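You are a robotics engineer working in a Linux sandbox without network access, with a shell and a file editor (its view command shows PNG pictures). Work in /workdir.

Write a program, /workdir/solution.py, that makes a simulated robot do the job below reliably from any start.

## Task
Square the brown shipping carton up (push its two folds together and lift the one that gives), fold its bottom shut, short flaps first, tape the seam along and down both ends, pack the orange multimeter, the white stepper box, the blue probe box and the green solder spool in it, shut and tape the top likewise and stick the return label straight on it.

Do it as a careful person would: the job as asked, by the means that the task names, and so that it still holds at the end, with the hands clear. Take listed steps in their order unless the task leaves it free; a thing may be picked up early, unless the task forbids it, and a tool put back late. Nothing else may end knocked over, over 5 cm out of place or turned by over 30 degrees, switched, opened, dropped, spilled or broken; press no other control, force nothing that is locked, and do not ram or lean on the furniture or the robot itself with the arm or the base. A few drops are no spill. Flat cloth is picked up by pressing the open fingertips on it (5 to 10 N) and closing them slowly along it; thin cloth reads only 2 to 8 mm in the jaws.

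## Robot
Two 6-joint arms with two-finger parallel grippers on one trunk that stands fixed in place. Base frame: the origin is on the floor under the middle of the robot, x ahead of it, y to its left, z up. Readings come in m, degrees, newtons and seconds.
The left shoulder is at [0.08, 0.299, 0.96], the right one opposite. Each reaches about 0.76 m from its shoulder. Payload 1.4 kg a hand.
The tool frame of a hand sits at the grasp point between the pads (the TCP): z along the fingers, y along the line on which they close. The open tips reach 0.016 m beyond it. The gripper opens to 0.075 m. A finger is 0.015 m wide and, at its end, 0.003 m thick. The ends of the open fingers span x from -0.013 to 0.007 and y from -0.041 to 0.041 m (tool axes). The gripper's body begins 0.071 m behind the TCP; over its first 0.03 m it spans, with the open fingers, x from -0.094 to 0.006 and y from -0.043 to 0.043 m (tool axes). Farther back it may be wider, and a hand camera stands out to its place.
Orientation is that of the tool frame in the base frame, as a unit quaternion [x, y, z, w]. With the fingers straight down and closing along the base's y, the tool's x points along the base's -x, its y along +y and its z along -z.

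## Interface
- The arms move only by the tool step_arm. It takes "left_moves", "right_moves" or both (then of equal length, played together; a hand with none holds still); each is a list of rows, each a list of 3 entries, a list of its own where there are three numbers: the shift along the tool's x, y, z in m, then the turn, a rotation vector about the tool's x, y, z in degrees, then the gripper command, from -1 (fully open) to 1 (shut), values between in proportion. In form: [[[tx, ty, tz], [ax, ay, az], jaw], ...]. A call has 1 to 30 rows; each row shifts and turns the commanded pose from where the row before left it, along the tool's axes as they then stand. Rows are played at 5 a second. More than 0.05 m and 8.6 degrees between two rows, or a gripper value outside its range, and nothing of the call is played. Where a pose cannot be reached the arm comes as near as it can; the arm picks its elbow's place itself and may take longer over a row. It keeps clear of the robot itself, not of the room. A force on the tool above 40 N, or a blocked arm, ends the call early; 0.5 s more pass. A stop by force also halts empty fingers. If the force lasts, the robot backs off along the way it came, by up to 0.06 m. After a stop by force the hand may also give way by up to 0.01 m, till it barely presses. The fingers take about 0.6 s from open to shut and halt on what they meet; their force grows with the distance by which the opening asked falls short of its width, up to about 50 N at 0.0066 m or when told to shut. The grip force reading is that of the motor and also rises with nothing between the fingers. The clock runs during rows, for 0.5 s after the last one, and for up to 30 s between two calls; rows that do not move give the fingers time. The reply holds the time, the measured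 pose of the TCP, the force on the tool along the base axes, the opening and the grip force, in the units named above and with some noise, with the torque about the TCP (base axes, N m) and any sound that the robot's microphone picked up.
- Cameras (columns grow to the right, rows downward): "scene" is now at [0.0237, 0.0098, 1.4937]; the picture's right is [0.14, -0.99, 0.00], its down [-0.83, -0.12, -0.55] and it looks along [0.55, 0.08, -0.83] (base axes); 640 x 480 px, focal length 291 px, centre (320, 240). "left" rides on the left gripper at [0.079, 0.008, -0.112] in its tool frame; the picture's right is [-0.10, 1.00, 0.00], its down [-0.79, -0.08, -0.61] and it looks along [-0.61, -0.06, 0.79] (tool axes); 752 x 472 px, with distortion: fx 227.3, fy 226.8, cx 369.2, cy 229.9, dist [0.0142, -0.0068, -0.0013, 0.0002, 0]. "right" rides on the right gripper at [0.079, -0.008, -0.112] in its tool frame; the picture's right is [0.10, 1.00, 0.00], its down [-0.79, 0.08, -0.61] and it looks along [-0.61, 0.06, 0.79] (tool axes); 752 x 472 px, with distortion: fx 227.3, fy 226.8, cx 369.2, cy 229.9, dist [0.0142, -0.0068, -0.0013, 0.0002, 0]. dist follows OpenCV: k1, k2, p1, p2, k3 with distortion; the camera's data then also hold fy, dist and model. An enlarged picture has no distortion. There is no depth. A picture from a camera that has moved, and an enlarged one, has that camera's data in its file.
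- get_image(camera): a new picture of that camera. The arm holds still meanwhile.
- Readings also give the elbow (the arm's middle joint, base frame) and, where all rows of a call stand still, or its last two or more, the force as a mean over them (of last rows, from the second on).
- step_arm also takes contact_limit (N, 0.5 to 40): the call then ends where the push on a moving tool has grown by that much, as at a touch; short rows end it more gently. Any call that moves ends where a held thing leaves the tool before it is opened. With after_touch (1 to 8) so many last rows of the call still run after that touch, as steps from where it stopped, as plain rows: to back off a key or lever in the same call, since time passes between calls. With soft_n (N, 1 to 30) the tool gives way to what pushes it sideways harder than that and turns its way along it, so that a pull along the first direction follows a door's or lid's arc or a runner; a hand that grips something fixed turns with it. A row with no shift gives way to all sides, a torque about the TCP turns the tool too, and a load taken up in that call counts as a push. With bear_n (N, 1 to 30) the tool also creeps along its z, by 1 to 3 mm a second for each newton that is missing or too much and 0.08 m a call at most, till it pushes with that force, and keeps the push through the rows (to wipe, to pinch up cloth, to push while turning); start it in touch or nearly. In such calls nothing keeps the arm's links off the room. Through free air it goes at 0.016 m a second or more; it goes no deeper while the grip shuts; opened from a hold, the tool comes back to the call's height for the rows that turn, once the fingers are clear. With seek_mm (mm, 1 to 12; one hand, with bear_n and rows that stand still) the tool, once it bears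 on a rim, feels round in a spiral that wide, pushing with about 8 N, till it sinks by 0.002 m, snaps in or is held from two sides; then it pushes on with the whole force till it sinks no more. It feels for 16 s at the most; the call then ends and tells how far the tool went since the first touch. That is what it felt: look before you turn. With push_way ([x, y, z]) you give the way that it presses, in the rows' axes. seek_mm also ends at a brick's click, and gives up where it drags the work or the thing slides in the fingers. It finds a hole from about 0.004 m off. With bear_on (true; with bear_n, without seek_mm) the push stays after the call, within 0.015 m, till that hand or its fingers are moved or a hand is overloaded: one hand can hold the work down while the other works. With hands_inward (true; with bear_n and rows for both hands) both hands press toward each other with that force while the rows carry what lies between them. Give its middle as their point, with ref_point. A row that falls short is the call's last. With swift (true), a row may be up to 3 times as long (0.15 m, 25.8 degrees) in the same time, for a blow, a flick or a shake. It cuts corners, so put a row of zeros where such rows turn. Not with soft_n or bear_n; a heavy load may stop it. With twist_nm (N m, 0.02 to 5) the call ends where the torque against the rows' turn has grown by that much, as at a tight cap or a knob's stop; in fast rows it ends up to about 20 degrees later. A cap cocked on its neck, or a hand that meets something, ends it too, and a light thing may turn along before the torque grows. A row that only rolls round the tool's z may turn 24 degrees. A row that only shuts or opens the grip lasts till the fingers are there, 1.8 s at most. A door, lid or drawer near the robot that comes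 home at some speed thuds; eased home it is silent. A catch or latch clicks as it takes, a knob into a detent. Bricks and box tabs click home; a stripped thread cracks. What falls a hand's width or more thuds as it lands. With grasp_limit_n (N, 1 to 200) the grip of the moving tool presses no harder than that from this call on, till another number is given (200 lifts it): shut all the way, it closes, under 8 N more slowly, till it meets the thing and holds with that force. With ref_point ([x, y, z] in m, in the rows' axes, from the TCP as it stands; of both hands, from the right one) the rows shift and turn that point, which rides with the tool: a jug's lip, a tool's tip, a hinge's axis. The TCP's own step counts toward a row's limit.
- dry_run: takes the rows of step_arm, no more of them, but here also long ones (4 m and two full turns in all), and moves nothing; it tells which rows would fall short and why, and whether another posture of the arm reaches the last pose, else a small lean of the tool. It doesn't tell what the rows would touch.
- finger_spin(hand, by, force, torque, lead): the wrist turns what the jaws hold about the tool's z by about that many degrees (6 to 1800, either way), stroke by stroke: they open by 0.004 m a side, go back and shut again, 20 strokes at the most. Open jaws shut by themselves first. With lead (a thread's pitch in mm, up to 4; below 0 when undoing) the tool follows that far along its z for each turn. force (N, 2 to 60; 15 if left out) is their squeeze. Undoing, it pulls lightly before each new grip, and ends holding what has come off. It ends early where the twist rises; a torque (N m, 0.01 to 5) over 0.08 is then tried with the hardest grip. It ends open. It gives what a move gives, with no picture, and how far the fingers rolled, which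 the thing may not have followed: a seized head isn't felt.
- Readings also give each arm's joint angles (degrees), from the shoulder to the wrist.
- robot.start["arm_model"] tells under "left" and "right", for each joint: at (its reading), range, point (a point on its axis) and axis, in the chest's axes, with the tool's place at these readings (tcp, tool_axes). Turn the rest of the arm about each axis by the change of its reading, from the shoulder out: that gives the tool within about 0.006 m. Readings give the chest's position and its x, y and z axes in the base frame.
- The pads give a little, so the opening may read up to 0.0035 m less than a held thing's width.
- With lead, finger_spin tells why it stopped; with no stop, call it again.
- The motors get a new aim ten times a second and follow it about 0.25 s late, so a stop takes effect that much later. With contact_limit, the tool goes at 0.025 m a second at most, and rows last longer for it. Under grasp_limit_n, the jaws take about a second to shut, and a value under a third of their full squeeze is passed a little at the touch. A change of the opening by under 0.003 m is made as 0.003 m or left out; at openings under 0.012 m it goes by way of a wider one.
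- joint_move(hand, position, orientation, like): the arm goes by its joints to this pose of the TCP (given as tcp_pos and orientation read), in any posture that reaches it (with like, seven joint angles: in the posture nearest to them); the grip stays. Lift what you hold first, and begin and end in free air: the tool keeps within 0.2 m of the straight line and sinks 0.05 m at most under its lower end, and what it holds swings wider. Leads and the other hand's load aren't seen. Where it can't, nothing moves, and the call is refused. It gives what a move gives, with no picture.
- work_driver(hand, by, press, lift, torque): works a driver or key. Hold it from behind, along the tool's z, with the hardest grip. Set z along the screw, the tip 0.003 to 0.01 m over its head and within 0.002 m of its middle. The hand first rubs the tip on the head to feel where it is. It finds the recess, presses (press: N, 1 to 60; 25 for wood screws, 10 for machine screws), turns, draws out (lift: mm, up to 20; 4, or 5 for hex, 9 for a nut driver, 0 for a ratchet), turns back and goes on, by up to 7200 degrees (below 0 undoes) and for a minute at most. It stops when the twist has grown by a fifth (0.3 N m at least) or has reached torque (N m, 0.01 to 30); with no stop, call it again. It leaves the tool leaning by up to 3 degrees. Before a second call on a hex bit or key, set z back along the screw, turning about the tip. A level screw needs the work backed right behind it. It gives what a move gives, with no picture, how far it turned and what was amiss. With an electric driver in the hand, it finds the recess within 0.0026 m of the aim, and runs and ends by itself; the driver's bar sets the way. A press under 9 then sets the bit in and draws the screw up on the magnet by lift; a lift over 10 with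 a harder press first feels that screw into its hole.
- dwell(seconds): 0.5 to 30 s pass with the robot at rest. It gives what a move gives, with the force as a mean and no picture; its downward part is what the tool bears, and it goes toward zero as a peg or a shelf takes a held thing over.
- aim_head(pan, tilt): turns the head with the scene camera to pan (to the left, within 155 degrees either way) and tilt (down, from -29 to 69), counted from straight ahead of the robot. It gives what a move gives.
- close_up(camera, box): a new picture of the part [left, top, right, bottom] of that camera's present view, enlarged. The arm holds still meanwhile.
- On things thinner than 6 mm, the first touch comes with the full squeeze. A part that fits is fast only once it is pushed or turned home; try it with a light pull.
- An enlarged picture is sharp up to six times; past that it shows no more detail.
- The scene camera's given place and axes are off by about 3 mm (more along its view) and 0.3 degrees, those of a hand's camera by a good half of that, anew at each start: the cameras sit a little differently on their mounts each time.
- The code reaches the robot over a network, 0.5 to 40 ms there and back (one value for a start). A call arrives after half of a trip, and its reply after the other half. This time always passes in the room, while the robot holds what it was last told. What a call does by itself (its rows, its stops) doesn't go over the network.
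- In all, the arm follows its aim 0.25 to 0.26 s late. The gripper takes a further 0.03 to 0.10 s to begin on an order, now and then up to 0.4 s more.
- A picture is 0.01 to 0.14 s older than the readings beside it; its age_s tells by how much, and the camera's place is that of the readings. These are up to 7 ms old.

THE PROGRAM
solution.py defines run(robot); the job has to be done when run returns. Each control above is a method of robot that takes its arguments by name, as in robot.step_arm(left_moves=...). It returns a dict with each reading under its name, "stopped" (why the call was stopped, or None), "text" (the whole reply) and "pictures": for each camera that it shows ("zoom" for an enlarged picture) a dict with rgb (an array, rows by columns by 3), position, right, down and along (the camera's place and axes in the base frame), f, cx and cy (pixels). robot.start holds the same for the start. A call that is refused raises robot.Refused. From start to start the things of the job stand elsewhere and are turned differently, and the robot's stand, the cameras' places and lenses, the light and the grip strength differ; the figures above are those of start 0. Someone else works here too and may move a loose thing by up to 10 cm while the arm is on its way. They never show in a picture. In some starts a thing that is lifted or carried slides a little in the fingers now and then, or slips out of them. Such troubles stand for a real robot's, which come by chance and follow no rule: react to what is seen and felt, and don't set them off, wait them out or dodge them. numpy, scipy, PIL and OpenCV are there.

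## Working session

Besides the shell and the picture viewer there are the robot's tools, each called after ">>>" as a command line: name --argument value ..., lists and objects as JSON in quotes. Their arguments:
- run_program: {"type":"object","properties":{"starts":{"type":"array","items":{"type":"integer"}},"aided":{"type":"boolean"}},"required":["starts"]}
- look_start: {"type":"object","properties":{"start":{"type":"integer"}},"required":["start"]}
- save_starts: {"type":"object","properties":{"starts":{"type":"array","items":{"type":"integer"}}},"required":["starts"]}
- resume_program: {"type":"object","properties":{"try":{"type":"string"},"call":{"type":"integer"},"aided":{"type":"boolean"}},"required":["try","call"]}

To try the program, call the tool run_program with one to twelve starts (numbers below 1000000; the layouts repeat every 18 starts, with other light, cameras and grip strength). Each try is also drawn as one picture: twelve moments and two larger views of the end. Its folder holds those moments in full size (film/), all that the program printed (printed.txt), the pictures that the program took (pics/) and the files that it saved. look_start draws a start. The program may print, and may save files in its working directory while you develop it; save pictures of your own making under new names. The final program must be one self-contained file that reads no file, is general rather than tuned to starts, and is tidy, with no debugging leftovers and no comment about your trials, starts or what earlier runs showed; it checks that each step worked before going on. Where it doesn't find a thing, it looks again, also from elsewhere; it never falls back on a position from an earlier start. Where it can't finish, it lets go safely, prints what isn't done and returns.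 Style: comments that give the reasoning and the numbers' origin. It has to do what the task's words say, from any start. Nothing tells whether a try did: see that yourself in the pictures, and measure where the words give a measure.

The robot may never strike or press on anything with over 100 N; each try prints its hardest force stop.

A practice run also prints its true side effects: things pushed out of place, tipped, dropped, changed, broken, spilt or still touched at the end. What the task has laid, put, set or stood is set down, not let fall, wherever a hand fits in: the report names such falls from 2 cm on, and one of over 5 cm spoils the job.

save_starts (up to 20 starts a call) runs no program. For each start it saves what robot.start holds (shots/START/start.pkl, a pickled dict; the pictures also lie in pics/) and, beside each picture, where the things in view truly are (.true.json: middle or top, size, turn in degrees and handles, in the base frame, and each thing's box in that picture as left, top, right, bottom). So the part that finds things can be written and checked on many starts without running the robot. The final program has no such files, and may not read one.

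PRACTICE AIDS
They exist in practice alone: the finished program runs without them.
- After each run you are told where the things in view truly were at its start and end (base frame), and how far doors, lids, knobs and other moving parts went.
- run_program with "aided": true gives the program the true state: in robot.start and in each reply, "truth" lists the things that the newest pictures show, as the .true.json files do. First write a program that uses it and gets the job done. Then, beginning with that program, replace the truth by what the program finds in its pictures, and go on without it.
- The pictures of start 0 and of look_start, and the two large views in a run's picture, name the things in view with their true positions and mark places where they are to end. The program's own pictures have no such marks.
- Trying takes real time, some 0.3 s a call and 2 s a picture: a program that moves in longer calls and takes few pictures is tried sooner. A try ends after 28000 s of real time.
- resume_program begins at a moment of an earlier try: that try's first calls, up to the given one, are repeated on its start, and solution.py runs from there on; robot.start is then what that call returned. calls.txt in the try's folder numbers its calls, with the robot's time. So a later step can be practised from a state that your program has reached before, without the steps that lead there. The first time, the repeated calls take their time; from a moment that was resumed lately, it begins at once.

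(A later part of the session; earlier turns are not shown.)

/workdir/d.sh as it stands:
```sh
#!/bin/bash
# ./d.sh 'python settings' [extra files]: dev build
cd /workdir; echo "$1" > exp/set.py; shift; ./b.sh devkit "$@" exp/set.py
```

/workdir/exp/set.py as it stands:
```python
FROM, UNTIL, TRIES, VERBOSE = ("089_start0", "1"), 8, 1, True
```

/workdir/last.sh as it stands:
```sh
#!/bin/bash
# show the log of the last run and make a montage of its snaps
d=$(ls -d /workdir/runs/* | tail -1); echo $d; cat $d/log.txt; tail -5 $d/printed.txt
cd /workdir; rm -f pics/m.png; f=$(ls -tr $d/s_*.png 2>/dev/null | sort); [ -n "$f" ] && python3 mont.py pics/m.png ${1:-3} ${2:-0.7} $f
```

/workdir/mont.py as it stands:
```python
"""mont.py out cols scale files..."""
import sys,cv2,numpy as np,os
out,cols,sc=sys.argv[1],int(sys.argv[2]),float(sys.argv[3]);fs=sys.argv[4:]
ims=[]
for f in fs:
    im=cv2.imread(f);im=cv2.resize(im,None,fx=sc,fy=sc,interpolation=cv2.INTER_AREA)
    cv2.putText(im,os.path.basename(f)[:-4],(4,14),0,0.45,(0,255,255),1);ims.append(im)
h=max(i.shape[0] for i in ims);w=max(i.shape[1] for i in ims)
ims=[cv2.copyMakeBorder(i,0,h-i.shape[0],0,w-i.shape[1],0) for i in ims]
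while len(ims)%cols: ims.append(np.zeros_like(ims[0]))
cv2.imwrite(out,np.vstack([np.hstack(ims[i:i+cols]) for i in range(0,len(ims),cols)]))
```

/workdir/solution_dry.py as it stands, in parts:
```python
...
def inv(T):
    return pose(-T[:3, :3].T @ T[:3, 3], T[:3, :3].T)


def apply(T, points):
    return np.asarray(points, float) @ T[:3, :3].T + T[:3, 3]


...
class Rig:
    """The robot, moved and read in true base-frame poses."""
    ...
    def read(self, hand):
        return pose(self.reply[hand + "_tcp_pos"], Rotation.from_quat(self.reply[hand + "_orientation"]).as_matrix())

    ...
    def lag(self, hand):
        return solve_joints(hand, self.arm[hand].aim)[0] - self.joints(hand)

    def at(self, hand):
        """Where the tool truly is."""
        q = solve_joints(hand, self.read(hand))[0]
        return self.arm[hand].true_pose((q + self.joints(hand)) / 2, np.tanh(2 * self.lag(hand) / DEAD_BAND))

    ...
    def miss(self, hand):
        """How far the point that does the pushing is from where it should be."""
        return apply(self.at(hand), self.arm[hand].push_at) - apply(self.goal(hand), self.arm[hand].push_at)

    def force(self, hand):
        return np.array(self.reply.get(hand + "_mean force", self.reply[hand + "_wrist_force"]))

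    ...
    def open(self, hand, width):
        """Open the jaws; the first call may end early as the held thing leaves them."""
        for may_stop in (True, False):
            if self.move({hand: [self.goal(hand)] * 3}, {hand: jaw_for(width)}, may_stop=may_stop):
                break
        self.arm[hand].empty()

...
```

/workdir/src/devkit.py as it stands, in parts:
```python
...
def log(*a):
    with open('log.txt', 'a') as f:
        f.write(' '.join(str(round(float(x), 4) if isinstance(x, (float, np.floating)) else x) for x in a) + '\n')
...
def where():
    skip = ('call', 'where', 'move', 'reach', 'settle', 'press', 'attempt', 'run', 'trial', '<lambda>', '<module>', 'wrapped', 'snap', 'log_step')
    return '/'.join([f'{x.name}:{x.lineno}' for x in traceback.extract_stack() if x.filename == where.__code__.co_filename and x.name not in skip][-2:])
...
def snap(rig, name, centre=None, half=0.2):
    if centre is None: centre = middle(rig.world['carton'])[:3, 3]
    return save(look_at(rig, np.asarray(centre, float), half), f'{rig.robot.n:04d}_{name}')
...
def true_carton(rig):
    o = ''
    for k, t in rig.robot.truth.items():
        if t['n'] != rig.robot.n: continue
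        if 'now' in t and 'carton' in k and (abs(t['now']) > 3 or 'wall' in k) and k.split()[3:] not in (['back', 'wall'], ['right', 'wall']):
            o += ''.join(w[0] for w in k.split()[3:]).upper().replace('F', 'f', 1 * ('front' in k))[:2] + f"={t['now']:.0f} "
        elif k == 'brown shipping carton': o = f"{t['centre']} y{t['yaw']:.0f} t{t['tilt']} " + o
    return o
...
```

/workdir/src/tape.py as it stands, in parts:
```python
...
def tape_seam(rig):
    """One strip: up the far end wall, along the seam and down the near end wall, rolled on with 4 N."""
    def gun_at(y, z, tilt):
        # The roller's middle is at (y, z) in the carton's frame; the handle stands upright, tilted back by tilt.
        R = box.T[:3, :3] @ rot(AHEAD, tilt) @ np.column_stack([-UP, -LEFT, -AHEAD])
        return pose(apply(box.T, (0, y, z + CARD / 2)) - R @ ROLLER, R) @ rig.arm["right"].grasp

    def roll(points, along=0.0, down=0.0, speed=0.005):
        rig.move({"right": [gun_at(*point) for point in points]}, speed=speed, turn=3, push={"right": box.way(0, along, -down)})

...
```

```bash
cd /workdir && ./last.sh 3 0.7 | cut -c1-200
```

```text
/workdir/runs/091_start0
== 1 square the carton up [call 115 t 146]
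    see 118 square_up:1369/see_carton:2228 (0.484 0.050 0.6) sk-88.0 lying f0 n0 -> (0.486 0.053 0.1) sk-87.8 lying f0 n0 | [0.487, 0.125, 0.742] y-90 t0 
    see 132 drag_flat:1365/see_carton:2228 (0.465 0.030 0.0) sk-87.8 lying f0 n0 -> (0.463 0.029 5.0) sk-88.0 lying f0 n0 | [0.458, 0.101, 0.742] y-85 t0 
    see 154 square_up:1415/see_carton:2228 (0.462 0.042 5.0) sk-60.0 lying f0 n0 -> (0.464 0.047 2.9) sk-57.2 lying f0 n0 | [0.463, 0.109, 0.742] y-87 t0 LW=30 
    see 156 square_up:1415/see_carton:2228 (0.457 0.109 2.9) sk0.0 lying f0 n0 -> (0.459 0.109 2.3) sk1.3 lying f0 n0 | [0.461, 0.105, 0.743] y-88 t1 LW=92 
    see 167 square_up:1429/see_carton:2228 (0.466 -0.001 2.3) sk-6.0 lying f0 n0 -> (0.468 0.004 3.7) sk-5.4 lying f0 n0 | [0.468, 0.008, 0.742] y-87 t0 
     (0.468 0.004 3.7) sk-5.4 lying f0 n0 | [0.468, 0.008, 0.742] y-87 t0 
== 2 stand it up, bottom on top [call 168 t 254]
    see 171 stand_up:1448/see_carton:2228 (0.468 0.004 3.7) sk-5.4 lying f0 n0 -> (0.468 0.004 3.6) sk-5.4 lying f0 n0 | [0.468, 0.008, 0.742] y-87 t0 
    see 189 stand_up:1462/see_carton:2228 (0.430 0.000 0.0) sk-5.4 f0 n0 -> (0.435 0.001 -0.6) sk-9.0 f0 n0 | [0.359, 0.012, 0.861] y-91 t90 
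     (0.435 0.001 -0.6) sk-9.0 f0 n0 | [0.359, 0.012, 0.861] y-91 t90 
== 3 lay the tape gun ready [call 190 t 300]
     (0.435 0.001 -0.6) sk-9.0 f0 n0 | [0.359, 0.012, 0.861] y-91 t90 
== 4 fold the bottom's short flaps [call 209 t 338]
    see 212 shut_short_flaps:1584/see_carton:2228 (0.435 0.001 -0.6) sk-9.0 f0 n0 -> (0.435 0.001 -0.6) sk-9.0 f0 n0 | [0.359, 0.012, 0.861] y-91 t90 
    see 220 shut_short_flaps:1589/see_carton:2228 (0.435 0.001 -0.6) sk-9.0 f0 n0 -> (0.436 0.001 -0.6) sk-9.1 f0 n0 | [0.359, 0.012, 0.861] y-91 t90 LW=80 
    see 233 shut_short_flaps:1591/see_carton:2228 (0.436 0.001 -0.6) sk-9.1 f0 n0 -> (0.435 -0.009 -0.7) sk-2.7 f0 n0 | [0.358, -0.006, 0.861] y-91 t90 LB=68 LW=87 
    see 249 slide:1279/see_carton:2228 (0.430 -0.040 10.0) sk-2.7 f0 n0 -> (0.431 -0.040 10.1) sk-2.7 f0 n0 | [0.354, -0.052, 0.862] y-80 t90 LB=68 LW=87 
    see 259 shut_short_flaps:1602/see_carton:2228 (0.431 -0.040 10.1) sk-2.7 f0 n0 -> (0.433 -0.038 10.6) sk-2.5 f0 n0 | [0.357, -0.051, 0.861] y-80 t90 LB=68 LW=88 RB=76 
    see 278 shut_short_flaps:1619/see_carton:2228 (0.433 -0.038 10.6) sk-2.5 f35 n0 -> (0.442 -0.038 11.3) sk-2.5 f33 n0 | [0.365, -0.053, 0.861] y-79 t90 
     (0.442 -0.038 11.3) sk-2.5 f33 n0 | [0.365, -0.053, 0.861] y-79 t90 
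== 5 crease the bottom's long flaps [call 279 t 463]
    see 282 shut_long_flaps:1624/see_carton:2228 (0.442 -0.038 11.3) sk-2.5 f33 n0 -> (0.442 -0.038 11.4) sk-2.5 f33 n-1 | [0.365, -0.053, 0.861] y-79 t90 
    see 296 slide:1279/see_carton:2228 (0.445 -0.030 55.0) sk-2.5 f33 n-1 -> (0.453 -0.031 54.4) sk-2.5 f33 n-1 | [0.403, -0.093, 0.862] y-36 t90 BB=33 LB=81 LW=87 RB=88 
    see 324 shut_long_flaps:1652/see_carton:2228 (0.453 -0.031 54.4) sk-2.5 f50 n42 -> (0.451 -0.033 54.0) sk-2.5 f54 n40 | [0.402, -0.095, 0.861] y-37 t90 
     (0.451 -0.033 54.0) sk-2.5 f54 n40 | [0.402, -0.095, 0.861] y-37 t90 
== 6 tape the bottom [call 325 t 549]
    see 328 tape_seam:1783/see_carton:2228 (0.451 -0.033 54.0) sk-2.5 f54 n40 -> (0.451 -0.032 54.0) sk-2.5 f54 n40 | [0.402, -0.095, 0.861] y-37 t90 
  NOTE 354 tape_seam:1793/roll:1781 heard: rip, rip
  NOTE 357 tape_seam:1796/roll:1781 heard: rip
  NOTE 361 tape_seam:1798/hold_beside_seam:1768 heard: snap, rip
  NOTE 367 tape_seam:1799/roll:1781 heard: rip, rip, rip, rip
  NOTE 376 tape_seam:1808/roll:1781 heard: snap
    see 389 tape_seam:1812/see_carton:2228 (0.451 -0.032 54.0) sk-2.5 f90 n90 -> (0.452 -0.031 53.6) sk-2.5 f83 n90 | [0.402, -0.093, 0.861] y-37 t90 
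     (0.452 -0.031 53.6) sk-2.5 f90 n90 | [0.402, -0.093, 0.861] y-37 t90 
== 7 tip the carton over [call 390 t 698]
    see 393 tip_over:1516/see_carton:2228 (0.452 -0.031 53.6) sk-2.5 f90 n90 -> (0.453 -0.031 53.6) sk-2.5 f90 n90 | [0.402, -0.093, 0.861] y-37 t90 
    see 410 swivel:1506/see_carton:2228 (0.510 -0.020 0.0) sk-2.5 f90 n90 -> (0.414 -0.012 1.9) sk-2.5 f90 n90 | [0.337, -0.013, 0.861] y-88 t90 
    see 430 tip_over:1534/see_carton:2228 (0.354 -0.012 1.9) sk2.5 lying f0 n0 -> (0.327 -0.009 4.9) sk-2.5 f90 n90 | [0.403, -0.004, 0.787] y-87 t90 
  >> mishap: the carton has not tipped over
    at mishap [430] l: p[0.239 0.56  1.062] miss[-1.1 -0.2  2.9] F[3. 4. 4.] w0.075 r: p[ 0.241 -0.557  1.063] miss[1.1 3.4 3.5] F[ 5. -4.  6.] w0.0748
     [0.403, -0.004, 0.787] y-87 t90 
mishap: the carton has not tipped over
```

```bash
cd /workdir && ls runs/091_start0/s_*.png && ./last.sh 4 0.62 >/dev/null; ls pics/m.png
```

```text
runs/091_start0/s_0168_step1.png
runs/091_start0/s_0190_step2.png
runs/091_start0/s_0209_step3.png
runs/091_start0/s_0279_step4.png
runs/091_start0/s_0325_step5.png
runs/091_start0/s_0390_step6.png
runs/091_start0/s_0431_mishap.png
pics/m.png
```

View /workdir/pics/m.png

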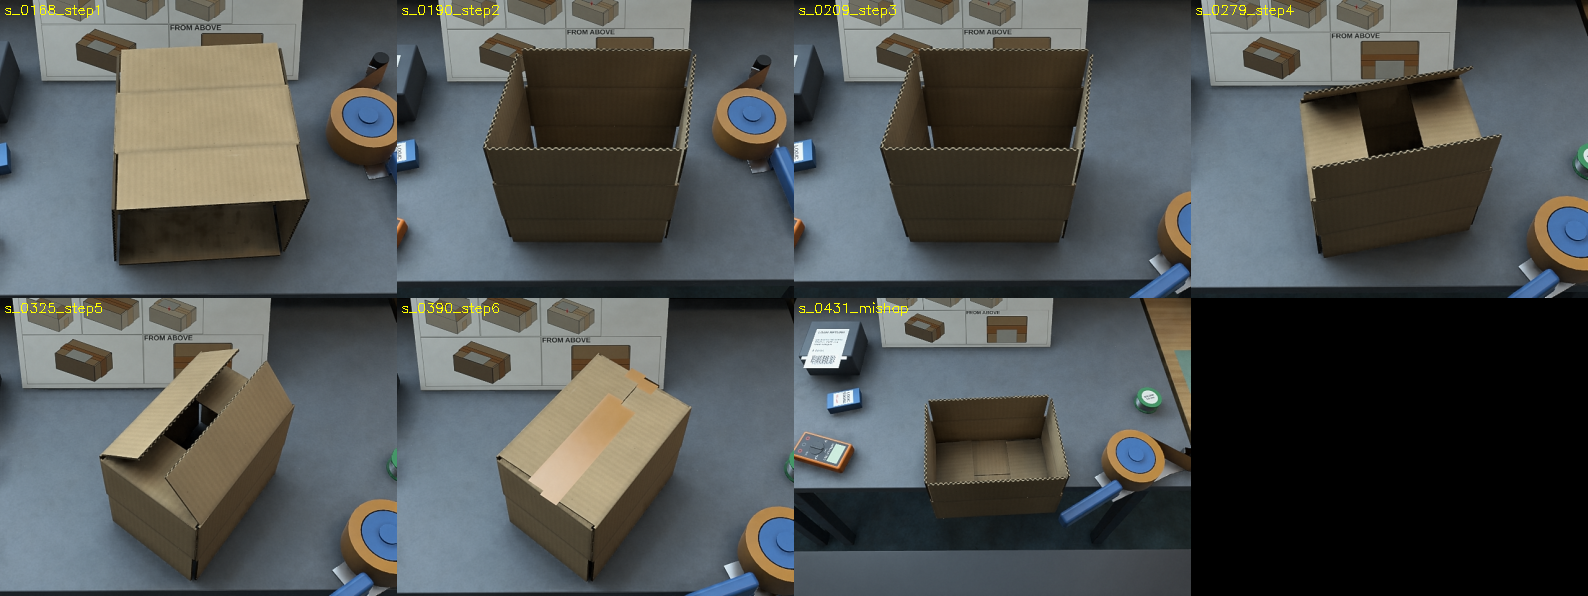

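```bash
cd /workdir && python3 - <<'E'
import cv2,numpy as np,glob
a=cv2.imread('runs/091_start0/s_0390_step6.png')[60:330,200:520];a=cv2.resize(a,None,fx=2.2,fy=2.2,interpolation=cv2.INTER_CUBIC)
cv2.imwrite('pics/m.png',a)
E
sed -n '350,378p' runs/091_start0/calls.txt | tr '\n' ';'; sed -n 1762,1772p runs/091_start0/solution.py; cat exp/tp.py | cut -c1-230 | head -70
```

```text
350 605.9 s step_arm;351 607.0 s step_arm;352 608.1 s step_arm;353 609.7 s step_arm;354 611.8 s step_arm;355 612.7 s step_arm;356 615.3 s step_arm;357 616.5 s step_arm;358 619.9 s step_arm;359 621.2 s step_arm;360 622.1 s step_arm;361 624.7 s step_arm;362 626.0 s step_arm;363 627.1 s step_arm;364 628.3 s step_arm;365 629.5 s step_arm;366 630.9 s step_arm;367 637.4 s step_arm;368 638.1 s step_arm;369 639.9 s step_arm;370 640.9 s step_arm;371 645.5 s step_arm;372 646.8 s step_arm;373 648.8 s step_arm;374 649.7 s step_arm;375 654.9 s step_arm;376 657.7 s step_arm;377 659.0 s step_arm;378 660.0 s step_arm;    R = box.T[:3, :3] @ axes(rot(UP, 37) @ rot(LEFT, 57) @ -UP, -UP) @ rot(UP, -70)

    def fingers(z):
        return pose(apply(box.T, (0.058, 0.03, z + CARD / 2)) - R @ TIP, R)

    lift_off(rig, "left", box.way(0, 0.03, 0.04))
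    rig.move({"left": fingers(0.04)}, {"left": SHUT})
    rig.reach({"left": fingers(0.012)})
    rig.move({"left": [fingers(0.002)] * 3}, speed=0.005, push={"left": -12 * UP})


Z=vec(0,0,0)
A=grasp(0,0.02,-1);B=grasp(15,0.04,1)
def fetch(g):
    G=pose((0.4297,-0.288,0.771),rot(UP,10))
    take(g,G,A,4.0)
    G2=pose((0.36,-0.38,0.771),rot(UP,62))
    g.move({'right':raised(G2@A,0.06)},speed=0.02);put(g,G2,A)
    take(g,G2,B,4.0);g.move({'right':raised(G2@B,0.2)})
def astride(g,box):
    P=lambda z:leaning(box.T,apply(box.T,(0,0.06,z+0.002)),50)
    g.arm['left'].push_at=TIP
    log('astride margin',g.arm['left'].margin(P(0.1)),g.arm['left'].margin(P(0)))
    g.swing('left',P(0.10));g.reach({'left':P(0.065)},{'left':OPEN})
    for z,F,w in ((0.04,2,0.075),(0.02,6,0.065),(0.005,9,0.055),(0.002,12,0.05)):
        g.move({'left':[P(z)]*2},{'left':jaw_for(w)},speed=0.008,push={'left':-F*UP})
    show(g,'astride',['left']);tlog(g)
R_=0.012
def tools(g,box):
    d=box.way(y=1);g.arm['right'].push_at=apply(inv(B),ROLLER)
    T=lambda y,z,psi:gun_at(apply(box.T,(0,y,z+0.002)),d,psi)@B
    def rep(n,half=None):
        r=apply(inv(box.T)@g.at('right')@inv(B),ROLLER);log(n,f'[{g.robot.n}] roller',r,'miss',((r-apply(inv(box.T)@g.goal('right')@inv(B),ROLLER))*1000).round(),'felt',(box.T[:3,:3].T@felt(g,'right')).round(1),'margin',round(g.ar
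        if half: pic(g,apply(box.T,r),half)
    return T,rep,lambda y,z:{'right':d*y+UP*z}
def first_end(g,box):
    T,rep,F=tools(g,box);y0=-HALF_L-R_;p=5
    g.move({'right':T(y0-0.03,0.06,p)},speed=0.02)
    g.move({'right':T(y0-0.03,-0.035,p)},speed=0.01)
    g.reach({'right':T(y0-0.008,-0.045,p)});rep('before',0.12)
    g.move({'right':[T(y0,-0.045,p)]*4},speed=0.004,push=F(4,0));rep('on wall')
    g.move({'right':[T(y0,-0.008,p)]*2},speed=0.005);rep('up')
    g.move({'right':[T(y0,-0.008,p)]*2},speed=0.005,push=F(0,0))
    g.move({'right':[T(y0,R_+0.003,p),T(y0+0.022,R_+0.002,p)]},speed=0.005)
    g.move({'right':[T(y0+0.022,R_-0.002,p)]*3},speed=0.005,push=F(0,-4));rep('on top')
    g.move({'right':[T(-0.04,R_-0.002,p)]*2},speed=0.005);rep('laid',0.14);tlog(g)
def side_hold(g,box):
    L=g.goal('left');g.move({'left':[shifted(L,0.003*UP)]*2},push={'left':Z});g.move({'left':shifted(L,box.way(0,0.03,0.04))})
    R=box.T[:3,:3]@axes(-rot(UP,37)@vec(np.sin(np.radians(57)),0,np.cos(np.radians(57))),-UP)@rot(UP,-70)
    H=lambda z:pose(apply(box.T,(0.058,0.03,z+0.002))-R@TIP,R)
    log('hold margin',g.arm['left'].margin(H(0)))
    g.move({'left':H(0.04)},{'left':SHUT});g.reach({'left':H(0.012)});g.move({'left':[H(0.002)]*3},speed=0.005,push={'left':-12*UP});show(g,'side',['left']);tlog(g)
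```

View /workdir/pics/m.png

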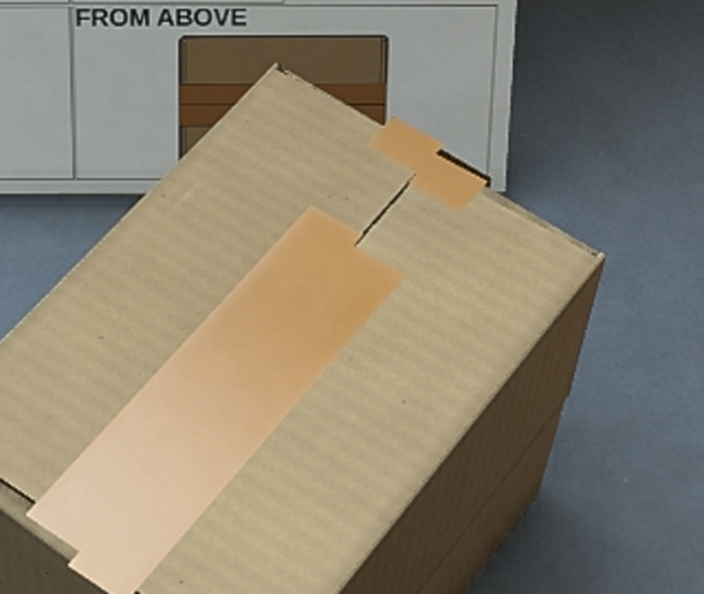

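```bash
cd /workdir && cat >> src/devkit.py <<'E'
def trace_local(*names):
    """like trace, in the carton's frame, with the force from the servo lag"""
    plain = Rig.move
    def wrapped(self, paths, *a, **k):
        ok = plain(self, paths, *a, **k)
        w = where()
        if any(n in w.split('/')[-1] for n in names) and not any(x.name == 'settle' for x in traceback.extract_stack()):
            C = self.world['carton'].T; R = C[:3, :3].T
            log('   ', w.split('/')[0], f'[{self.robot.n}]', *[f"{h[0]}: at{(1000*apply(inv(C) @ self.at(h), self.arm[h].push_at)).round(0)} miss{(R@self.miss(h)*1000).round(0)} F{(R@self.force(h)).round(0)} lag{self.lag(h).round(1)}" for h in paths])
        return ok
    Rig.move = wrapped
E
./d.sh 'FROM, UNTIL, TRIES, VERBOSE = ("091_start0", "6"), 6, 1, False; trace_local("roll")
_see_held_gun=see_held_gun
def see_held_gun(rig):
    c=hsnap(rig,"held","right");snap(rig,"held",apply(rig.at("right"),rig.arm["right"].push_at),0.14)
    t=rig.robot.truth["blue tape gun"];G=rig.at("right")@inv(rig.arm["right"].grasp);log("gun",t["handles"],t["centre"],t["n"],rig.robot.n,"model",G[:3,3],apply(G,(0.0915,0.017,0)))
    return _see_held_gun(rig)'
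```

```text
(no output)
```

>>> resume_program --try "091_start0" --call 325 --aided true

```text
start 0: the program ran to its end; ended at 701 s after 71 calls; force stops 0; side effects: none; picture: runs/092_start0/film.png
truly, at the start (base frame, m): brown shipping carton middle [0.487, 0.125, 0.742], turned -90.0 degrees; orange multimeter middle [0.372, 0.333, 0.755], turned 164.0 degrees; brown shipping carton inside top [0.447, 0.125, 0.818], turned -90.0 degrees; white stepper box middle [0.362, 0.445, 0.759], turned -40.0 degrees; blue probe box middle [0.495, 0.316, 0.752], turned -167.0 degrees; green solder spool middle [0.492, -0.36, 0.754], turned -75.0 degrees; return label middle [0.597, 0.36, 0.815], turned -90.0 degrees; brown shipping carton back bottom flap middle [0.403, -0.025, 0.751], turned to 0.0 degrees (shut 90.0, open 0.0); brown shipping carton left bottom flap middle [0.407, 0.16, 0.748], turned to 0.0 degrees (shut 90.0, open 0.0); brown shipping carton front bottom flap middle [0.403, 0.125, 0.742], turned to 0.0 degrees (shut 90.0, open 0.0); brown shipping carton back wall middle [0.487, -0.025, 0.751], turned to 178.0 degrees (shut 90.0, open 0.0); brown shipping carton left wall middle [0.487, 0.16, 0.748], turned to 2.0 degrees (shut 90.0, open 0.0); brown shipping carton left top flap middle [0.567, 0.16, 0.748], turned to 0.0 degrees (shut 90.0, open 0.0); brown shipping carton back top flap middle [0.571, -0.025, 0.751], turned to 0.0 degrees (shut 90.0, open 0.0); white sleeve middle [0.399, 0.586, 0.762], turned 90.0 degrees; label feeder middle [0.623, 0.36, 0.777], turned -90.0 degrees
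truly, at the end (base frame, m): brown shipping carton middle [0.402, -0.093, 0.861], turned -37.0 degrees; orange multimeter middle [0.372, 0.333, 0.755], turned 164.0 degrees; brown shipping carton inside top [0.448, -0.032, 0.901], turned -37.0 degrees; white stepper box middle [0.362, 0.445, 0.759], turned -40.0 degrees; blue probe box middle [0.495, 0.316, 0.752], turned -167.0 degrees; green solder spool middle [0.492, -0.36, 0.754], turned -75.0 degrees; return label middle [0.597, 0.36, 0.815], turned -90.0 degrees; white sleeve middle [0.399, 0.586, 0.762], turned 90.0 degrees; white sleeve middle [0.399, 0.612, 0.762], turned 90.0 degrees; white sleeve middle [0.399, 0.638, 0.762], turned 90.0 degrees; white sleeve middle [0.399, 0.664, 0.762], turned 90.0 degrees; digit tube middle [0.457, -0.565, 0.778], turned -104.0 degrees; ball castor middle [0.444, 0.625, 0.765], turned -90.0 degrees; digit tube middle [0.457, -0.519, 0.778], turned -82.0 degrees; digit tube middle [0.457, -0.611, 0.778], turned -65.0 degrees; red thumb nut middle [0.358, 0.734, 0.746], turned -90.0 degrees
truly, parts that move: brown shipping carton back bottom flap turns from 90 (shut) to 0 (open) degrees: 0 at the start, -11.2 to 90.3 on the way, 90.3 at the end; brown shipping carton left bottom flap turns from 90 (shut) to 0 (open) degrees: 0 at the start, 0 to 132.3 on the way, 89.9 at the end; brown shipping carton front bottom flap turns from 90 (shut) to 0 (open) degrees: 0 at the start, -3.2 to 90.3 on the way, 90.2 at the end; brown shipping carton back wall turns from 90 (shut) to 0 (open) degrees: 178 at the start, 45 to 178 on the way, 92.5 at the end; brown shipping carton left wall turns from 90 (shut) to 0 (open) degrees: 2 at the start, 2 to 135 on the way, 87.5 at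 the end; brown shipping carton left top flap turns from 90 (shut) to 0 (open) degrees: 0 at the start, 0 to 0 on the way, 0 at the end; brown shipping carton back top flap turns from 90 (shut) to 0 (open) degrees: 0 at the start, -0.3 to 2.4 on the way, 0.5 at the end; brown shipping carton front top flap turns from 90 (shut) to 0 (open) degrees: 0 at the start, 0 to 1.7 on the way, 1.7 at the end
```

```bash
cd /workdir && ./last.sh 3 0.7 | cut -c1-200
```

```text
/workdir/runs/092_start0
== 6 tape the bottom [call 325 t 549]
gun [[0.603, -0.15, 1.201]] [0.612, -0.153, 1.107] 350 350 model [ 0.607 -0.147  1.192] [ 0.615 -0.151  1.099]
    tape_seam:1792 [355] r: at[   1. -124.  -39.] miss[ 1. -1.  0.] F[  4. -11.  -3.] lag[ 1.6 -3.8  1.1 -1.1 -5.   5.3]
  NOTE 356 tape_seam:1793/roll:1781 heard: rip
    tape_seam:1793 [356] r: at[  -1. -124.  -12.] miss[-1. -0. -6.] F[ -0.  -4. -11.] lag[ 1.5 -3.8 -2.1  2.2 -5.6  5.4]
    tape_seam:1794 [357] r: at[  -1. -127.  -11.] miss[-1. -3. -4.] F[ -1.   0. -10.] lag[ 0.4 -3.9 -2.3 -3.  -1.3  0.4]
    tape_seam:1795 [358] r: at[   1. -100.   15.] miss[ 1.  2. -1.] F[  7. -11.   1.] lag[ 0.2 -4.   0.7 -6.6 -0.1  0.7]
  NOTE 359 tape_seam:1796/roll:1781 heard: rip
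    tape_seam:1796 [359] r: at[  1. -99.  11.] miss[ 1.  2. -1.] F[  7. -10.   4.] lag[ 0.2 -2.2  0.9 -3.   0.5 -0.8]
    tape_seam:1797 [360] r: at[ -0. -44.  11.] miss[-0. -4. -1.] F[ 6. -7.  3.] lag[ 0.4 -2.2  1.2 -3.   0.2 -0.1]
  NOTE 363 tape_seam:1798/hold_beside_seam:1768 heard: snap, rip
  NOTE 369 tape_seam:1799/roll:1781 heard: rip, rip, rip, rip
    tape_seam:1799 [370] r: at[  1. 101.  12.] miss[ 1.  1. -0.] F[-2. -2.  3.] lag[ 0.1  0.7  1.2 -1.5  0.5 -0.2]
    tape_seam:1800 [371] r: at[ -0. 107.  12.] miss[-0. -1. -0.] F[ 1. -3.  6.] lag[ 0.1  0.5  1.7 -2.2  0.2 -0. ]
    tape_seam:1801 [372] r: at[  0. 106.  13.] miss[ 0. -2. -2.] F[-5. -3. -9.] lag[ 0.2 -1.7 -2.  -3.3  0.7 -1.7]
    tape_seam:1802 [373] r: at[  1. 132. -10.] miss[ 1.  3. -0.] F[ 1. -1.  1.] lag[ 0.4 -0.1  0.7 -6.2  1.8 -3.3]
    tape_seam:1803 [374] r: at[  1. 123. -11.] miss[ 1. -0.  1.] F[ 8.  9. -5.] lag[-1.8 -3.   0.8 -3.2  3.8 -6.8]
    tape_seam:1804 [375] r: at[  3. 123. -35.] miss[ 3. -1.  4.] F[-1.  6.  1.] lag[-1.8 -0.   1.2 -3.3  3.8 -6.6]
    tape_seam:1806 [376] r: at[  2. 125. -38.] miss[ 2. -1.  1.] F[-4. -3. -2.] lag[ 0.5 -0.5 -0.8 -4.5  1.4 -2. ]
    tape_seam:1807 [377] r: at[  2. 176. -18.] miss[ 2.  2. -0.] F[ -0.   2. -11.] lag[-1.1 -3.3 -2.4 -3.2 -1.5  0.2]
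  NOTE 378 tape_seam:1808/roll:1781 heard: snap
    tape_seam:1808 [378] r: at[  4. 177.  81.] miss[ 4.  4. -1.] F[ -6.   3. -10.] lag[-1.  -0.2 -2.8 -2.6 -1.4  0.5]
gun [[0.275, -0.172, 0.81]] [0.323, -0.254, 0.809] 385 385 model [ 0.276 -0.18   0.811] [ 0.323 -0.26   0.812]
     (0.452 -0.031 53.4) sk-2.5 f90 n90 | [0.402, -0.093, 0.861] y-37 t90 
== end [call 396 t 700]
```

```bash
cd /workdir && cat exp/tn.py | cut -c1-240; grep -n "swivel\|def turn\|clamp" exp/e3[3-7]*.py | cut -c1-220 | head -12
```

```text
Z=vec(0,0,0)
def middle(box): return box.T@pose(-WALL/2*UP)
def tumbled(x,y,yaw,pitch,depth,lift=0.0):
    a=np.radians(pitch)
    return pose((x,y,TABLE+depth*abs(np.cos(a))+(HALF_W+CARD/2)*abs(np.sin(a))+lift),rot(UP,yaw)@rot(LEFT,pitch))
def lay_down(g,box,to,F=8):
    def own(h,out):
        s=SIDE[h];lean,tx,edge={'left':(58,-70,-0.007),'right':(22,-80,0.004)}[h]
        return leaning(np.eye(4),vec(0,s*(HALF_L+CARD/2+out),-0.01),s*lean,tx,0,vec(edge,0,0.016))
    both=lambda C,out:{h:C@own(h,out) for h in HANDS}
    sq=lambda C,F:{h:-SIDE[h]*F*C[:3,1] for h in HANDS}
    C0=middle(box)
    for h in HANDS:
        g.arm[h].push_at=TIP;g.swing(h,shifted(C0@own(h,0.025),0.08*UP))
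    g.move(both(C0,0.025),{h:jaw_for(0.04) for h in HANDS});g.reach(both(C0,0.012))
    g.move(both(C0,0),speed=0.004);g.move({h:[T]*4 for h,T in both(C0,0).items()},push=sq(C0,F));show(g,'clasped');tlog(g)
    path=[]
    for s in np.linspace(0,1,13):
        x,y,yaw=(1-s)*vec(box.x,box.y,box.yaw)+s*vec(to.x,to.y,to.yaw)
        depth=np.interp(s,(0,0.5,1),(WALL/2+FLAP,WALL/2+FLAP,WALL/2+FLAP))
        path.append(tumbled(x,y,yaw,90*s,depth,0.02+0.005*np.sin(np.pi*s)))
    path.append(shifted(path[-1],-0.021*UP))
    log('margin',[[round(g.arm[h].margin(C@own(h,0))) for C in path] for h in HANDS])
    for part in (path[:1],path[1:2],path[2:3],path[3:5],path[5:8],path[8:11],path[11:]):
        g.move({h:[C@own(h,0) for C in part] for h in HANDS},speed=0.005,turn=3,push={h:[sq(C,F)[h] for C in part] for h in HANDS});tlog(g);C=part[-1];log('     ',*[(h,(C[:3,:3].T@felt(g,h)).round(1),apply(inv(C)@g.at(h),TIP)) for h in HAND
    C=path[-1]
    g.move({h:[C@own(h,0)]*4 for h in HANDS},push=sq(C,0))
    g.move(both(C,0.025),speed=0.008);tlog(g,'free')
    g.move({h:shifted(T,0.12*UP) for h,T in both(C,0.04).items()})
    for h in HANDS: g.swing(h,parked(h))
    return to
def raise_up(g,box,to,e0=20):
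    h='right';depth=WALL/2+(CARD/2 if box.under else FLAP)
    own=lambda e:inv(middle(box))@leaning(box.T,box.on_flap('far',0,0.048,0,-0.035),-50,e,180)
    C0=middle(box);edge=apply(C0,(-HALF_W-CARD/2,0,-depth));axis=box.way(y=1)
    tipped=lambda a:pose(edge,rot(axis,a))@pose(-edge)@C0
    T=C0@own(e0);back=box.way(0.015,-0.02,0.05)
    g.arm[h].push_at=TIP;g.swing(h,shifted(T,back+0.06*UP));g.move({h:shifted(T,back)},{h:jaw_for(0.05)});g.reach({h:T},speed=0.015);pic(g,box,0.15,True)
    g.grip(h,jaw_for(0.02));g.move({h:[tipped(a)@own(e0-a) for a in (e0/2,e0)]},speed=0.008);tlog(g,'tipped')
    g.grip(h,SHUT);need(g.grip(h,SHUT)>0.0015,'raise pinch');tlog(g,'shut')
    p=tipped(e0)[:3,3];path=[]
    for s in np.linspace(0,1,9)[1:]:
        x,y,yaw=vec(*p[:2],box.yaw)+min(1,1.3*s)*(vec(to.x,to.y,to.yaw)-vec(*p[:2],box.yaw))
        path.append(tumbled(x,y,yaw,(e0-90)*(1-s),depth,0.025*max(np.sin(np.pi*s),0)**0.6)@own(0))
    log('margins',round(g.arm[h].margin(T)),[round(g.arm[h].margin(T)) for T in path])
    for part in (path[:3],path[3:6],path[6:]):
        g.move({h:part},speed=0.01,turn=4);show(g,'p',[h]);tlog(g)
    g.settle(h);pic(g,to,0.2)
    return to
```

```bash
cd /workdir && for f in exp/e37_ok.py exp/e36.py; do echo "## $f"; cut -c1-250 $f; done
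```

```text
## exp/e37_ok.py
def trial(robot):
    g,st=resume(robot,'060_start0','taped');g.robot.n=411;g.reply=robot.start
    for h in HANDS: g.restart(h)
    box=see(g,Carton(0.517,-0.031,2,-2.6,False,0,90,90,90,90))
    beta,gam=38,15
    def own(h,out,back=0):
        s=SIDE[h];R=rot(LEFT,gam)@rot(UP,-s*beta)@axes(AHEAD,-UP)
        pad=vec(-0.0015,np.sign(R[1,1])*s*0.0375,0.016)
        return pose(vec(-HALF_W+0.03-back,s*(HALF_L+CARD/2+out),-0.005)-R@pad,R),pad
    both=lambda C,out,back=0:{h:C@own(h,out,back)[0] for h in HANDS}
    sq=lambda C,F:{h:-SIDE[h]*F*C[:3,1] for h in HANDS}
    C0=middle(box);F=8
    plan=((0,0.02),(10,0.02),(20,0.02),(30,0.02),(45,0.02),(60,0.02),(75,0.02),(90,0.015),(90,0))
    Cs=[tumbled(box.x-0.05*p/90,box.y,box.yaw,p,WALL/2+FLAP,z) for p,z in plan]
    log('margin',[[round(g.arm[h].margin(both(C,0)[h])) for C in Cs] for h in HANDS])
    for h in HANDS:
        g.arm[h].push_at=own(h,0)[1];g.swing(h,shifted(both(C0,0.04,0.02)[h],0.1*UP))
    g.move(both(C0,0.025,0.01),{h:OPEN for h in HANDS});g.reach(both(C0,0.012))
    g.move(both(C0,0),speed=0.004);g.move({h:[T]*4 for h,T in both(C0,0).items()},push=sq(C0,F));tlog(g,f'F{F}');pic(g,C0[:3,3],0.2)
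    for (p,z),C in zip(plan,Cs):
        g.move({h:[T] for h,T in both(C,0).items()},speed=0.008,turn=4,push=sq(C,F));T=tbox(g)
        log(p,round(C[2,3],3),T.get('left wall',{}).get('centre'),T.get('front wall',{}).get('tilt'),g.force('left'),g.force('right'))
        if p in (30,60): pic(g,C[:3,3],0.2)
    g.move({h:[T]*4 for h,T in both(C,0).items()},push=sq(C,0))
    g.move(both(C,0.025),speed=0.008);tlog(g,'free')
    g.move({h:shifted(T,0.12*UP) for h,T in both(C,0.04).items()})
    for h in HANDS: g.swing(h,parked(h))
    box=see(g,Carton(box.x-0.05,box.y,box.yaw,lying=True,under=90));pic(g,box);keep(g,'lying',st,box)
## exp/e36.py
def trial(robot):
    g,st=resume(robot,'060_start0','taped');g.robot.n=411;g.reply=robot.start
    for h in HANDS: g.restart(h)
    box=see(g,Carton(0.517,-0.031,2,-2.6,False,0,90,90,90,90))
    def own(h,out,z=0):
        s=SIDE[h]
        return leaning(np.eye(4),vec(0,s*(HALF_L+CARD/2+out),z-0.005),s*62,-72,90+90*s,vec(0.004,0,0.016))
    both=lambda C,out,z=0:{h:C@own(h,out,z) for h in HANDS}
    sq=lambda C,F:{h:-SIDE[h]*F*C[:3,1] for h in HANDS}
    C0=middle(box);F=17
    for h in HANDS:
        g.arm[h].push_at=TIP;g.swing(h,shifted(C0@own(h,0.04),0.1*UP))
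    g.move(both(C0,0.025),{h:jaw_for(0.04) for h in HANDS});g.reach(both(C0,0.012))
    g.move(both(C0,0),speed=0.004);g.move({h:[T]*4 for h,T in both(C0,0).items()},push=sq(C0,F));tlog(g,f'F{F}')
    for p,z in ((0,0.02),(5,0.025),(10,0.025),(15,0.025),(22,0.025),(30,0.025),(45,0.025),(60,0.025),(75,0.025),(90,0.02),(90,0)):
        C=tumbled(box.x-0.03*p/90,box.y,box.yaw,p,WALL/2+FLAP,z)
        g.move({h:[T] for h,T in both(C,0).items()},speed=0.005,turn=3,push=sq(C,F));T=tbox(g)
        log(p,round(C[2,3],3),T['left wall']['centre'][2],T.get('front wall',{}).get('tilt'),g.force('left'),g.force('right'))
        if p in (15,60): pic(g,C[:3,3],0.2)
    g.move({h:[C@own(h,0)]*4 for h in HANDS},push=sq(C,0))
    g.move(both(C,0.025),speed=0.008);tlog(g,'free')
    g.move({h:shifted(T,0.12*UP) for h,T in both(C,0.04).items()})
    for h in HANDS: g.swing(h,parked(h))
    box=see(g,Carton(box.x-0.03,box.y,box.yaw,lying=True,under=90));pic(g,box);keep(g,'lying',st,box)
```

```bash
cd /workdir && python3 - <<'E'
p='src/tape.py';s=open(p).read()
s=s.replace('down=4','down=9').replace('''"""One strip: up the far end wall, along the seam and down the near end wall, rolled on with 4 N."""''','''"""One strip: up the far end wall, along the seam and down the near end wall. The roller bears on the walls with
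    4 N, and on the top with 9 N, since friction in the big joints takes up to 6 N of that."""''')
open(p,'w').write(s)
E
cat >> src/devkit.py <<'E'
def film(*names, half=0.22):
    """a picture after each move made directly by these functions"""
    plain = Rig.move
    def wrapped(self, paths, *a, **k):
        ok = plain(self, paths, *a, **k)
        w = where().split('/')[-1]
        if any(n in w for n in names) and not any(x.name == 'settle' for x in traceback.extract_stack()):
            snap(self, w.replace(':', ''), half=half)
            log('   ', w, f'[{self.robot.n}]', true_carton(self), *[f"{h[0]}: tip{apply(self.at(h), self.arm[h].push_at)} miss{(self.miss(h)*1000).round(0)} F{self.force(h).round(0)}" for h in paths])
        return ok
    Rig.move = wrapped
E
./d.sh 'FROM, UNTIL, TRIES, VERBOSE = ("091_start0", "6"), 7, 1, False; film("clasp")'
```

```text
(no output)
```

>>> resume_program --try "091_start0" --call 325 --aided true

```text
start 0: the program ran to its end; ended at 804 s after 120 calls; force stops 0; side effects: none; picture: runs/093_start0/film.png
truly, at the start (base frame, m): brown shipping carton middle [0.487, 0.125, 0.742], turned -90.0 degrees; orange multimeter middle [0.372, 0.333, 0.755], turned 164.0 degrees; brown shipping carton inside top [0.447, 0.125, 0.818], turned -90.0 degrees; white stepper box middle [0.362, 0.445, 0.759], turned -40.0 degrees; blue probe box middle [0.495, 0.316, 0.752], turned -167.0 degrees; green solder spool middle [0.492, -0.36, 0.754], turned -75.0 degrees; return label middle [0.597, 0.36, 0.815], turned -90.0 degrees; brown shipping carton back bottom flap middle [0.403, -0.025, 0.751], turned to 0.0 degrees (shut 90.0, open 0.0); brown shipping carton left bottom flap middle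 [0.407, 0.16, 0.748], turned to 0.0 degrees (shut 90.0, open 0.0); brown shipping carton front bottom flap middle [0.403, 0.125, 0.742], turned to 0.0 degrees (shut 90.0, open 0.0); brown shipping carton back wall middle [0.487, -0.025, 0.751], turned to 178.0 degrees (shut 90.0, open 0.0); brown shipping carton left wall middle [0.487, 0.16, 0.748], turned to 2.0 degrees (shut 90.0, open 0.0); brown shipping carton left top flap middle [0.567, 0.16, 0.748], turned to 0.0 degrees (shut 90.0, open 0.0); brown shipping carton back top flap middle [0.571, -0.025, 0.751], turned to 0.0 degrees (shut 90.0, open 0.0); white sleeve middle [0.399, 0.586, 0.762], turned 90.0 degrees; label feeder middle [0.623, 0.36, 0.777], turned -90.0 degrees
truly, at the end (base frame, m): brown shipping carton middle [0.399, -0.006, 0.787], turned -91.0 degrees; orange multimeter middle [0.372, 0.333, 0.755], turned 164.0 degrees; brown shipping carton inside top [0.323, -0.004, 0.748], turned -91.0 degrees; white stepper box middle [0.362, 0.445, 0.759], turned -40.0 degrees; blue probe box middle [0.495, 0.316, 0.752], turned -167.0 degrees; green solder spool middle [0.492, -0.36, 0.754], turned -75.0 degrees; return label middle [0.597, 0.36, 0.815], turned -90.0 degrees; white sleeve middle [0.399, 0.586, 0.762], turned 90.0 degrees; white sleeve middle [0.399, 0.612, 0.762], turned 90.0 degrees; white sleeve middle [0.399, 0.638, 0.762], turned 90.0 degrees; white sleeve middle [0.399, 0.664, 0.762], turned 90.0 degrees; digit tube middle [0.457, -0.565, 0.778], turned -104.0 degrees; digit tube middle [0.457, -0.519, 0.778], turned -82.0 degrees; ball castor middle [0.444, 0.625, 0.765], turned -90.0 degrees; digit tube middle [0.457, -0.611, 0.778], turned -65.0 degrees; red thumb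 nut middle [0.358, 0.734, 0.746], turned -90.0 degrees
truly, parts that move: brown shipping carton back bottom flap turns from 90 (shut) to 0 (open) degrees: 0 at the start, 0 to 90.3 on the way, 90.1 at the end; brown shipping carton left bottom flap turns from 90 (shut) to 0 (open) degrees: 0 at the start, 0 to 90 on the way, 89.9 at the end; brown shipping carton front bottom flap turns from 90 (shut) to 0 (open) degrees: 0 at the start, 0 to 90.3 on the way, 90.2 at the end; brown shipping carton back wall turns from 90 (shut) to 0 (open) degrees: 178 at the start, 92.5 to 178 on the way, 92.5 at the end; brown shipping carton left wall turns from 90 (shut) to 0 (open) degrees: 2 at the start, 2 to 87.5 on the way, 87.5 at the end; brown shipping carton left top flap turns from 90 (shut) to 0 (open) degrees: 0 at the start, 0 to 0 on the way, 0 at the end; brown shipping carton back top flap turns from 90 (shut) to 0 (open) degrees: 0 at the start, 0 to 1.5 on the way, 0.5 at the end; brown shipping carton front top flap turns from 90 (shut) to 0 (open) degrees: 1.2 at the start, 0.9 to 1.8 on the way, 1.1 at the end
mishap: the carton has not tipped over
```

```bash
cd /workdir && ./last.sh 5 0.5 | cut -c1-220
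```

```text
/workdir/runs/093_start0
== 6 tape the bottom [call 325 t 549]
  NOTE 353 tape_seam:1793/roll:1782 heard: rip
  NOTE 354 tape_seam:1794/roll:1782 heard: rip
  NOTE 357 tape_seam:1797/roll:1782 heard: rip
  NOTE 358 tape_seam:1798/roll:1782 heard: rip, rip
  NOTE 367 tape_seam:1800/roll:1782 heard: rip, rip, rip, rip
  NOTE 369 tape_seam:1801/roll:1782 heard: rip
  NOTE 376 tape_seam:1809/roll:1782 heard: snap
     (0.453 -0.030 53.7) sk-2.5 f90 n90 | [0.403, -0.092, 0.861] y-37 t90 
== 7 tip the carton over [call 390 t 698]
    clasp:1475 [399] [0.403, -0.092, 0.861] y-37 t90 BB=90 LB=90 fB=90 LW=88 RB=90  l: tip[0.356 0.046 0.869] miss[ 3.  1. -3.] F[-5.  4.  2.] r: tip[ 0.553 -0.101  0.869] miss[-1.  4. -3.] F[18. -1. -1.]
    clasp:1476 [404] [0.405, -0.093, 0.861] y-36 t90 BB=90 LB=90 fB=90 LW=88 RB=90  l: tip[0.364 0.038 0.869] miss[ 1.  1. -2.] F[-6.  5.  2.] r: tip[ 0.546 -0.099  0.869] miss[ 2. -2. -3.] F[16. -2. -0.]
    clasp:1477 [406] [0.407, -0.094, 0.861] y-34 t90 BB=90 LB=90 fB=90 LW=88 RB=90  l: tip[0.366 0.037 0.872] miss[ 4. -1.  0.] F[-10.  10.  -1.] r: tip[ 0.544 -0.097  0.866] miss[-0. -0. -5.] F[20. -6. -1.]
    clasp:1478 [408] [0.338, -0.008, 0.861] y-91 t90 BB=90 LB=90 LW=88 RB=90  l: tip[0.513 0.091 0.873] miss[ 3. -2.  2.] F[-4.  6.  2.] r: tip[ 0.503 -0.127  0.87 ] miss[-7.  6. -2.] F[-2. -9.  3.]
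    clasp:1479 [410] [0.338, -0.008, 0.861] y-91 t90 BB=90 LB=90 LW=88 RB=90  l: tip[0.514 0.093 0.873] miss[ 4. -0.  1.] F[-0.  1.  4.] r: tip[ 0.506 -0.129  0.87 ] miss[-4.  4. -1.] F[-4. -2.  4.]
    clasp:1480 [412] [0.338, -0.008, 0.861] y-91 t90 BB=90 LB=90 LW=88 RB=90  l: tip[0.514 0.118 0.872] miss[ 4. -1.  0.] F[-4. -2. -2.] r: tip[ 0.509 -0.156  0.873] miss[-1.  2.  1.] F[ 5.  2. -3.]
    clasp:1481 [414] [0.338, -0.008, 0.861] y-91 t90 BB=90 LB=90 fB=90 LW=88 RB=90  l: tip[0.519 0.128 0.976] miss[ 9. -1.  4.] F[ 1. -1. -3.] r: tip[ 0.516 -0.165  0.981] miss[ 6.  3. 10.] F[ 0.  3. -4.]
    see 417 swivel:1506/see_carton:2229 (0.510 -0.020 0.0) sk-2.5 f90 n90 -> (0.414 -0.010 -0.3) sk-2.5 f90 n90 | [0.338, -0.008, 0.861] y-91 t90 
    clasp:1475 [423] [0.338, -0.008, 0.861] y-91 t90 BB=90 LB=90 fB=90 LW=88 RB=90  l: tip[0.363 0.114 0.853] miss[ 0. -2. -4.] F[0. 2. 6.] r: tip[ 0.364 -0.13   0.857] miss[2. 5. 0.] F[ 1. -2.  7.]
    clasp:1476 [428] [0.338, -0.008, 0.861] y-91 t90 BB=90 LB=90 fB=90 LW=88 RB=90  l: tip[0.366 0.106 0.847] miss[-2.  2. -9.] F[-1.  3.  6.] r: tip[ 0.364 -0.125  0.848] miss[-3. -2. -8.] F[ 1. -3.  6.]
    clasp:1477 [430] [0.338, -0.008, 0.861] y-91 t90 BB=90 LB=90 fB=90 LW=88 RB=90  l: tip[0.365 0.102 0.848] miss[-3. -2. -8.] F[-3.  7.  2.] r: tip[ 0.361 -0.12   0.848] miss[-6.  3. -8.] F[-0. -8.  4.]
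    clasp:1478 [433] [0.38, -0.009, 0.862] y-93 t118 BB=90 LB=90 fB=90 LW=88 RB=90  l: tip[0.358 0.102 0.866] miss[ 8. -1.  1.] F[1. 6. 3.] r: tip[ 0.35  -0.118  0.868] miss[1. 4. 3.] F[ 0. -7.  3.]
    clasp:1479 [435] [0.381, -0.01, 0.864] y-93 t128 BB=90 LB=90 fB=90 LW=88 RB=90  l: tip[0.357 0.104 0.864] miss[ 7.  0. -1.] F[ 0. -1.  3.] r: tip[ 0.35  -0.121  0.864] miss[ 1.  2. -2.] F[-1.  0.  0.]
    clasp:1480 [437] [0.384, -0.006, 0.809] y-92 t104 LB=90 fB=90 LW=88 RB=90  l: tip[0.354 0.126 0.876] miss[ 4. -2.  1.] F[ 0. -1. -4.] r: tip[ 0.349 -0.145  0.879] miss[1. 3. 3.] F[ 1.  2. -4.]
    clasp:1481 [439] [0.399, -0.006, 0.787] y-91 t90 LB=90 LW=88 RB=90  l: tip[0.357 0.137 0.981] miss[ 7. -1.  2.] F[-0. -1. -3.] r: tip[ 0.35  -0.154  0.982] miss[1. 4. 3.] F[-0.  2. -4.]
    see 444 tip_over:1534/see_carton:2229 (0.354 -0.010 -0.3) sk2.5 lying f0 n0 -> (0.323 -0.005 0.7) sk-2.5 f90 n90 | [0.399, -0.006, 0.787] y-91 t90 
  >> mishap: the carton has not tipped over
    at mishap [444] l: p[0.24  0.559 1.062] miss[ 0.3 -1.4  3. ] F[3. 4. 5.] w0.075 r: p[ 0.239 -0.557  1.064] miss[-0.9  3.1  3.7] F[ 5. -4.  5.] w0.0748
     [0.399, -0.006, 0.787] y-91 t90 
mishap: the carton has not tipped over
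```

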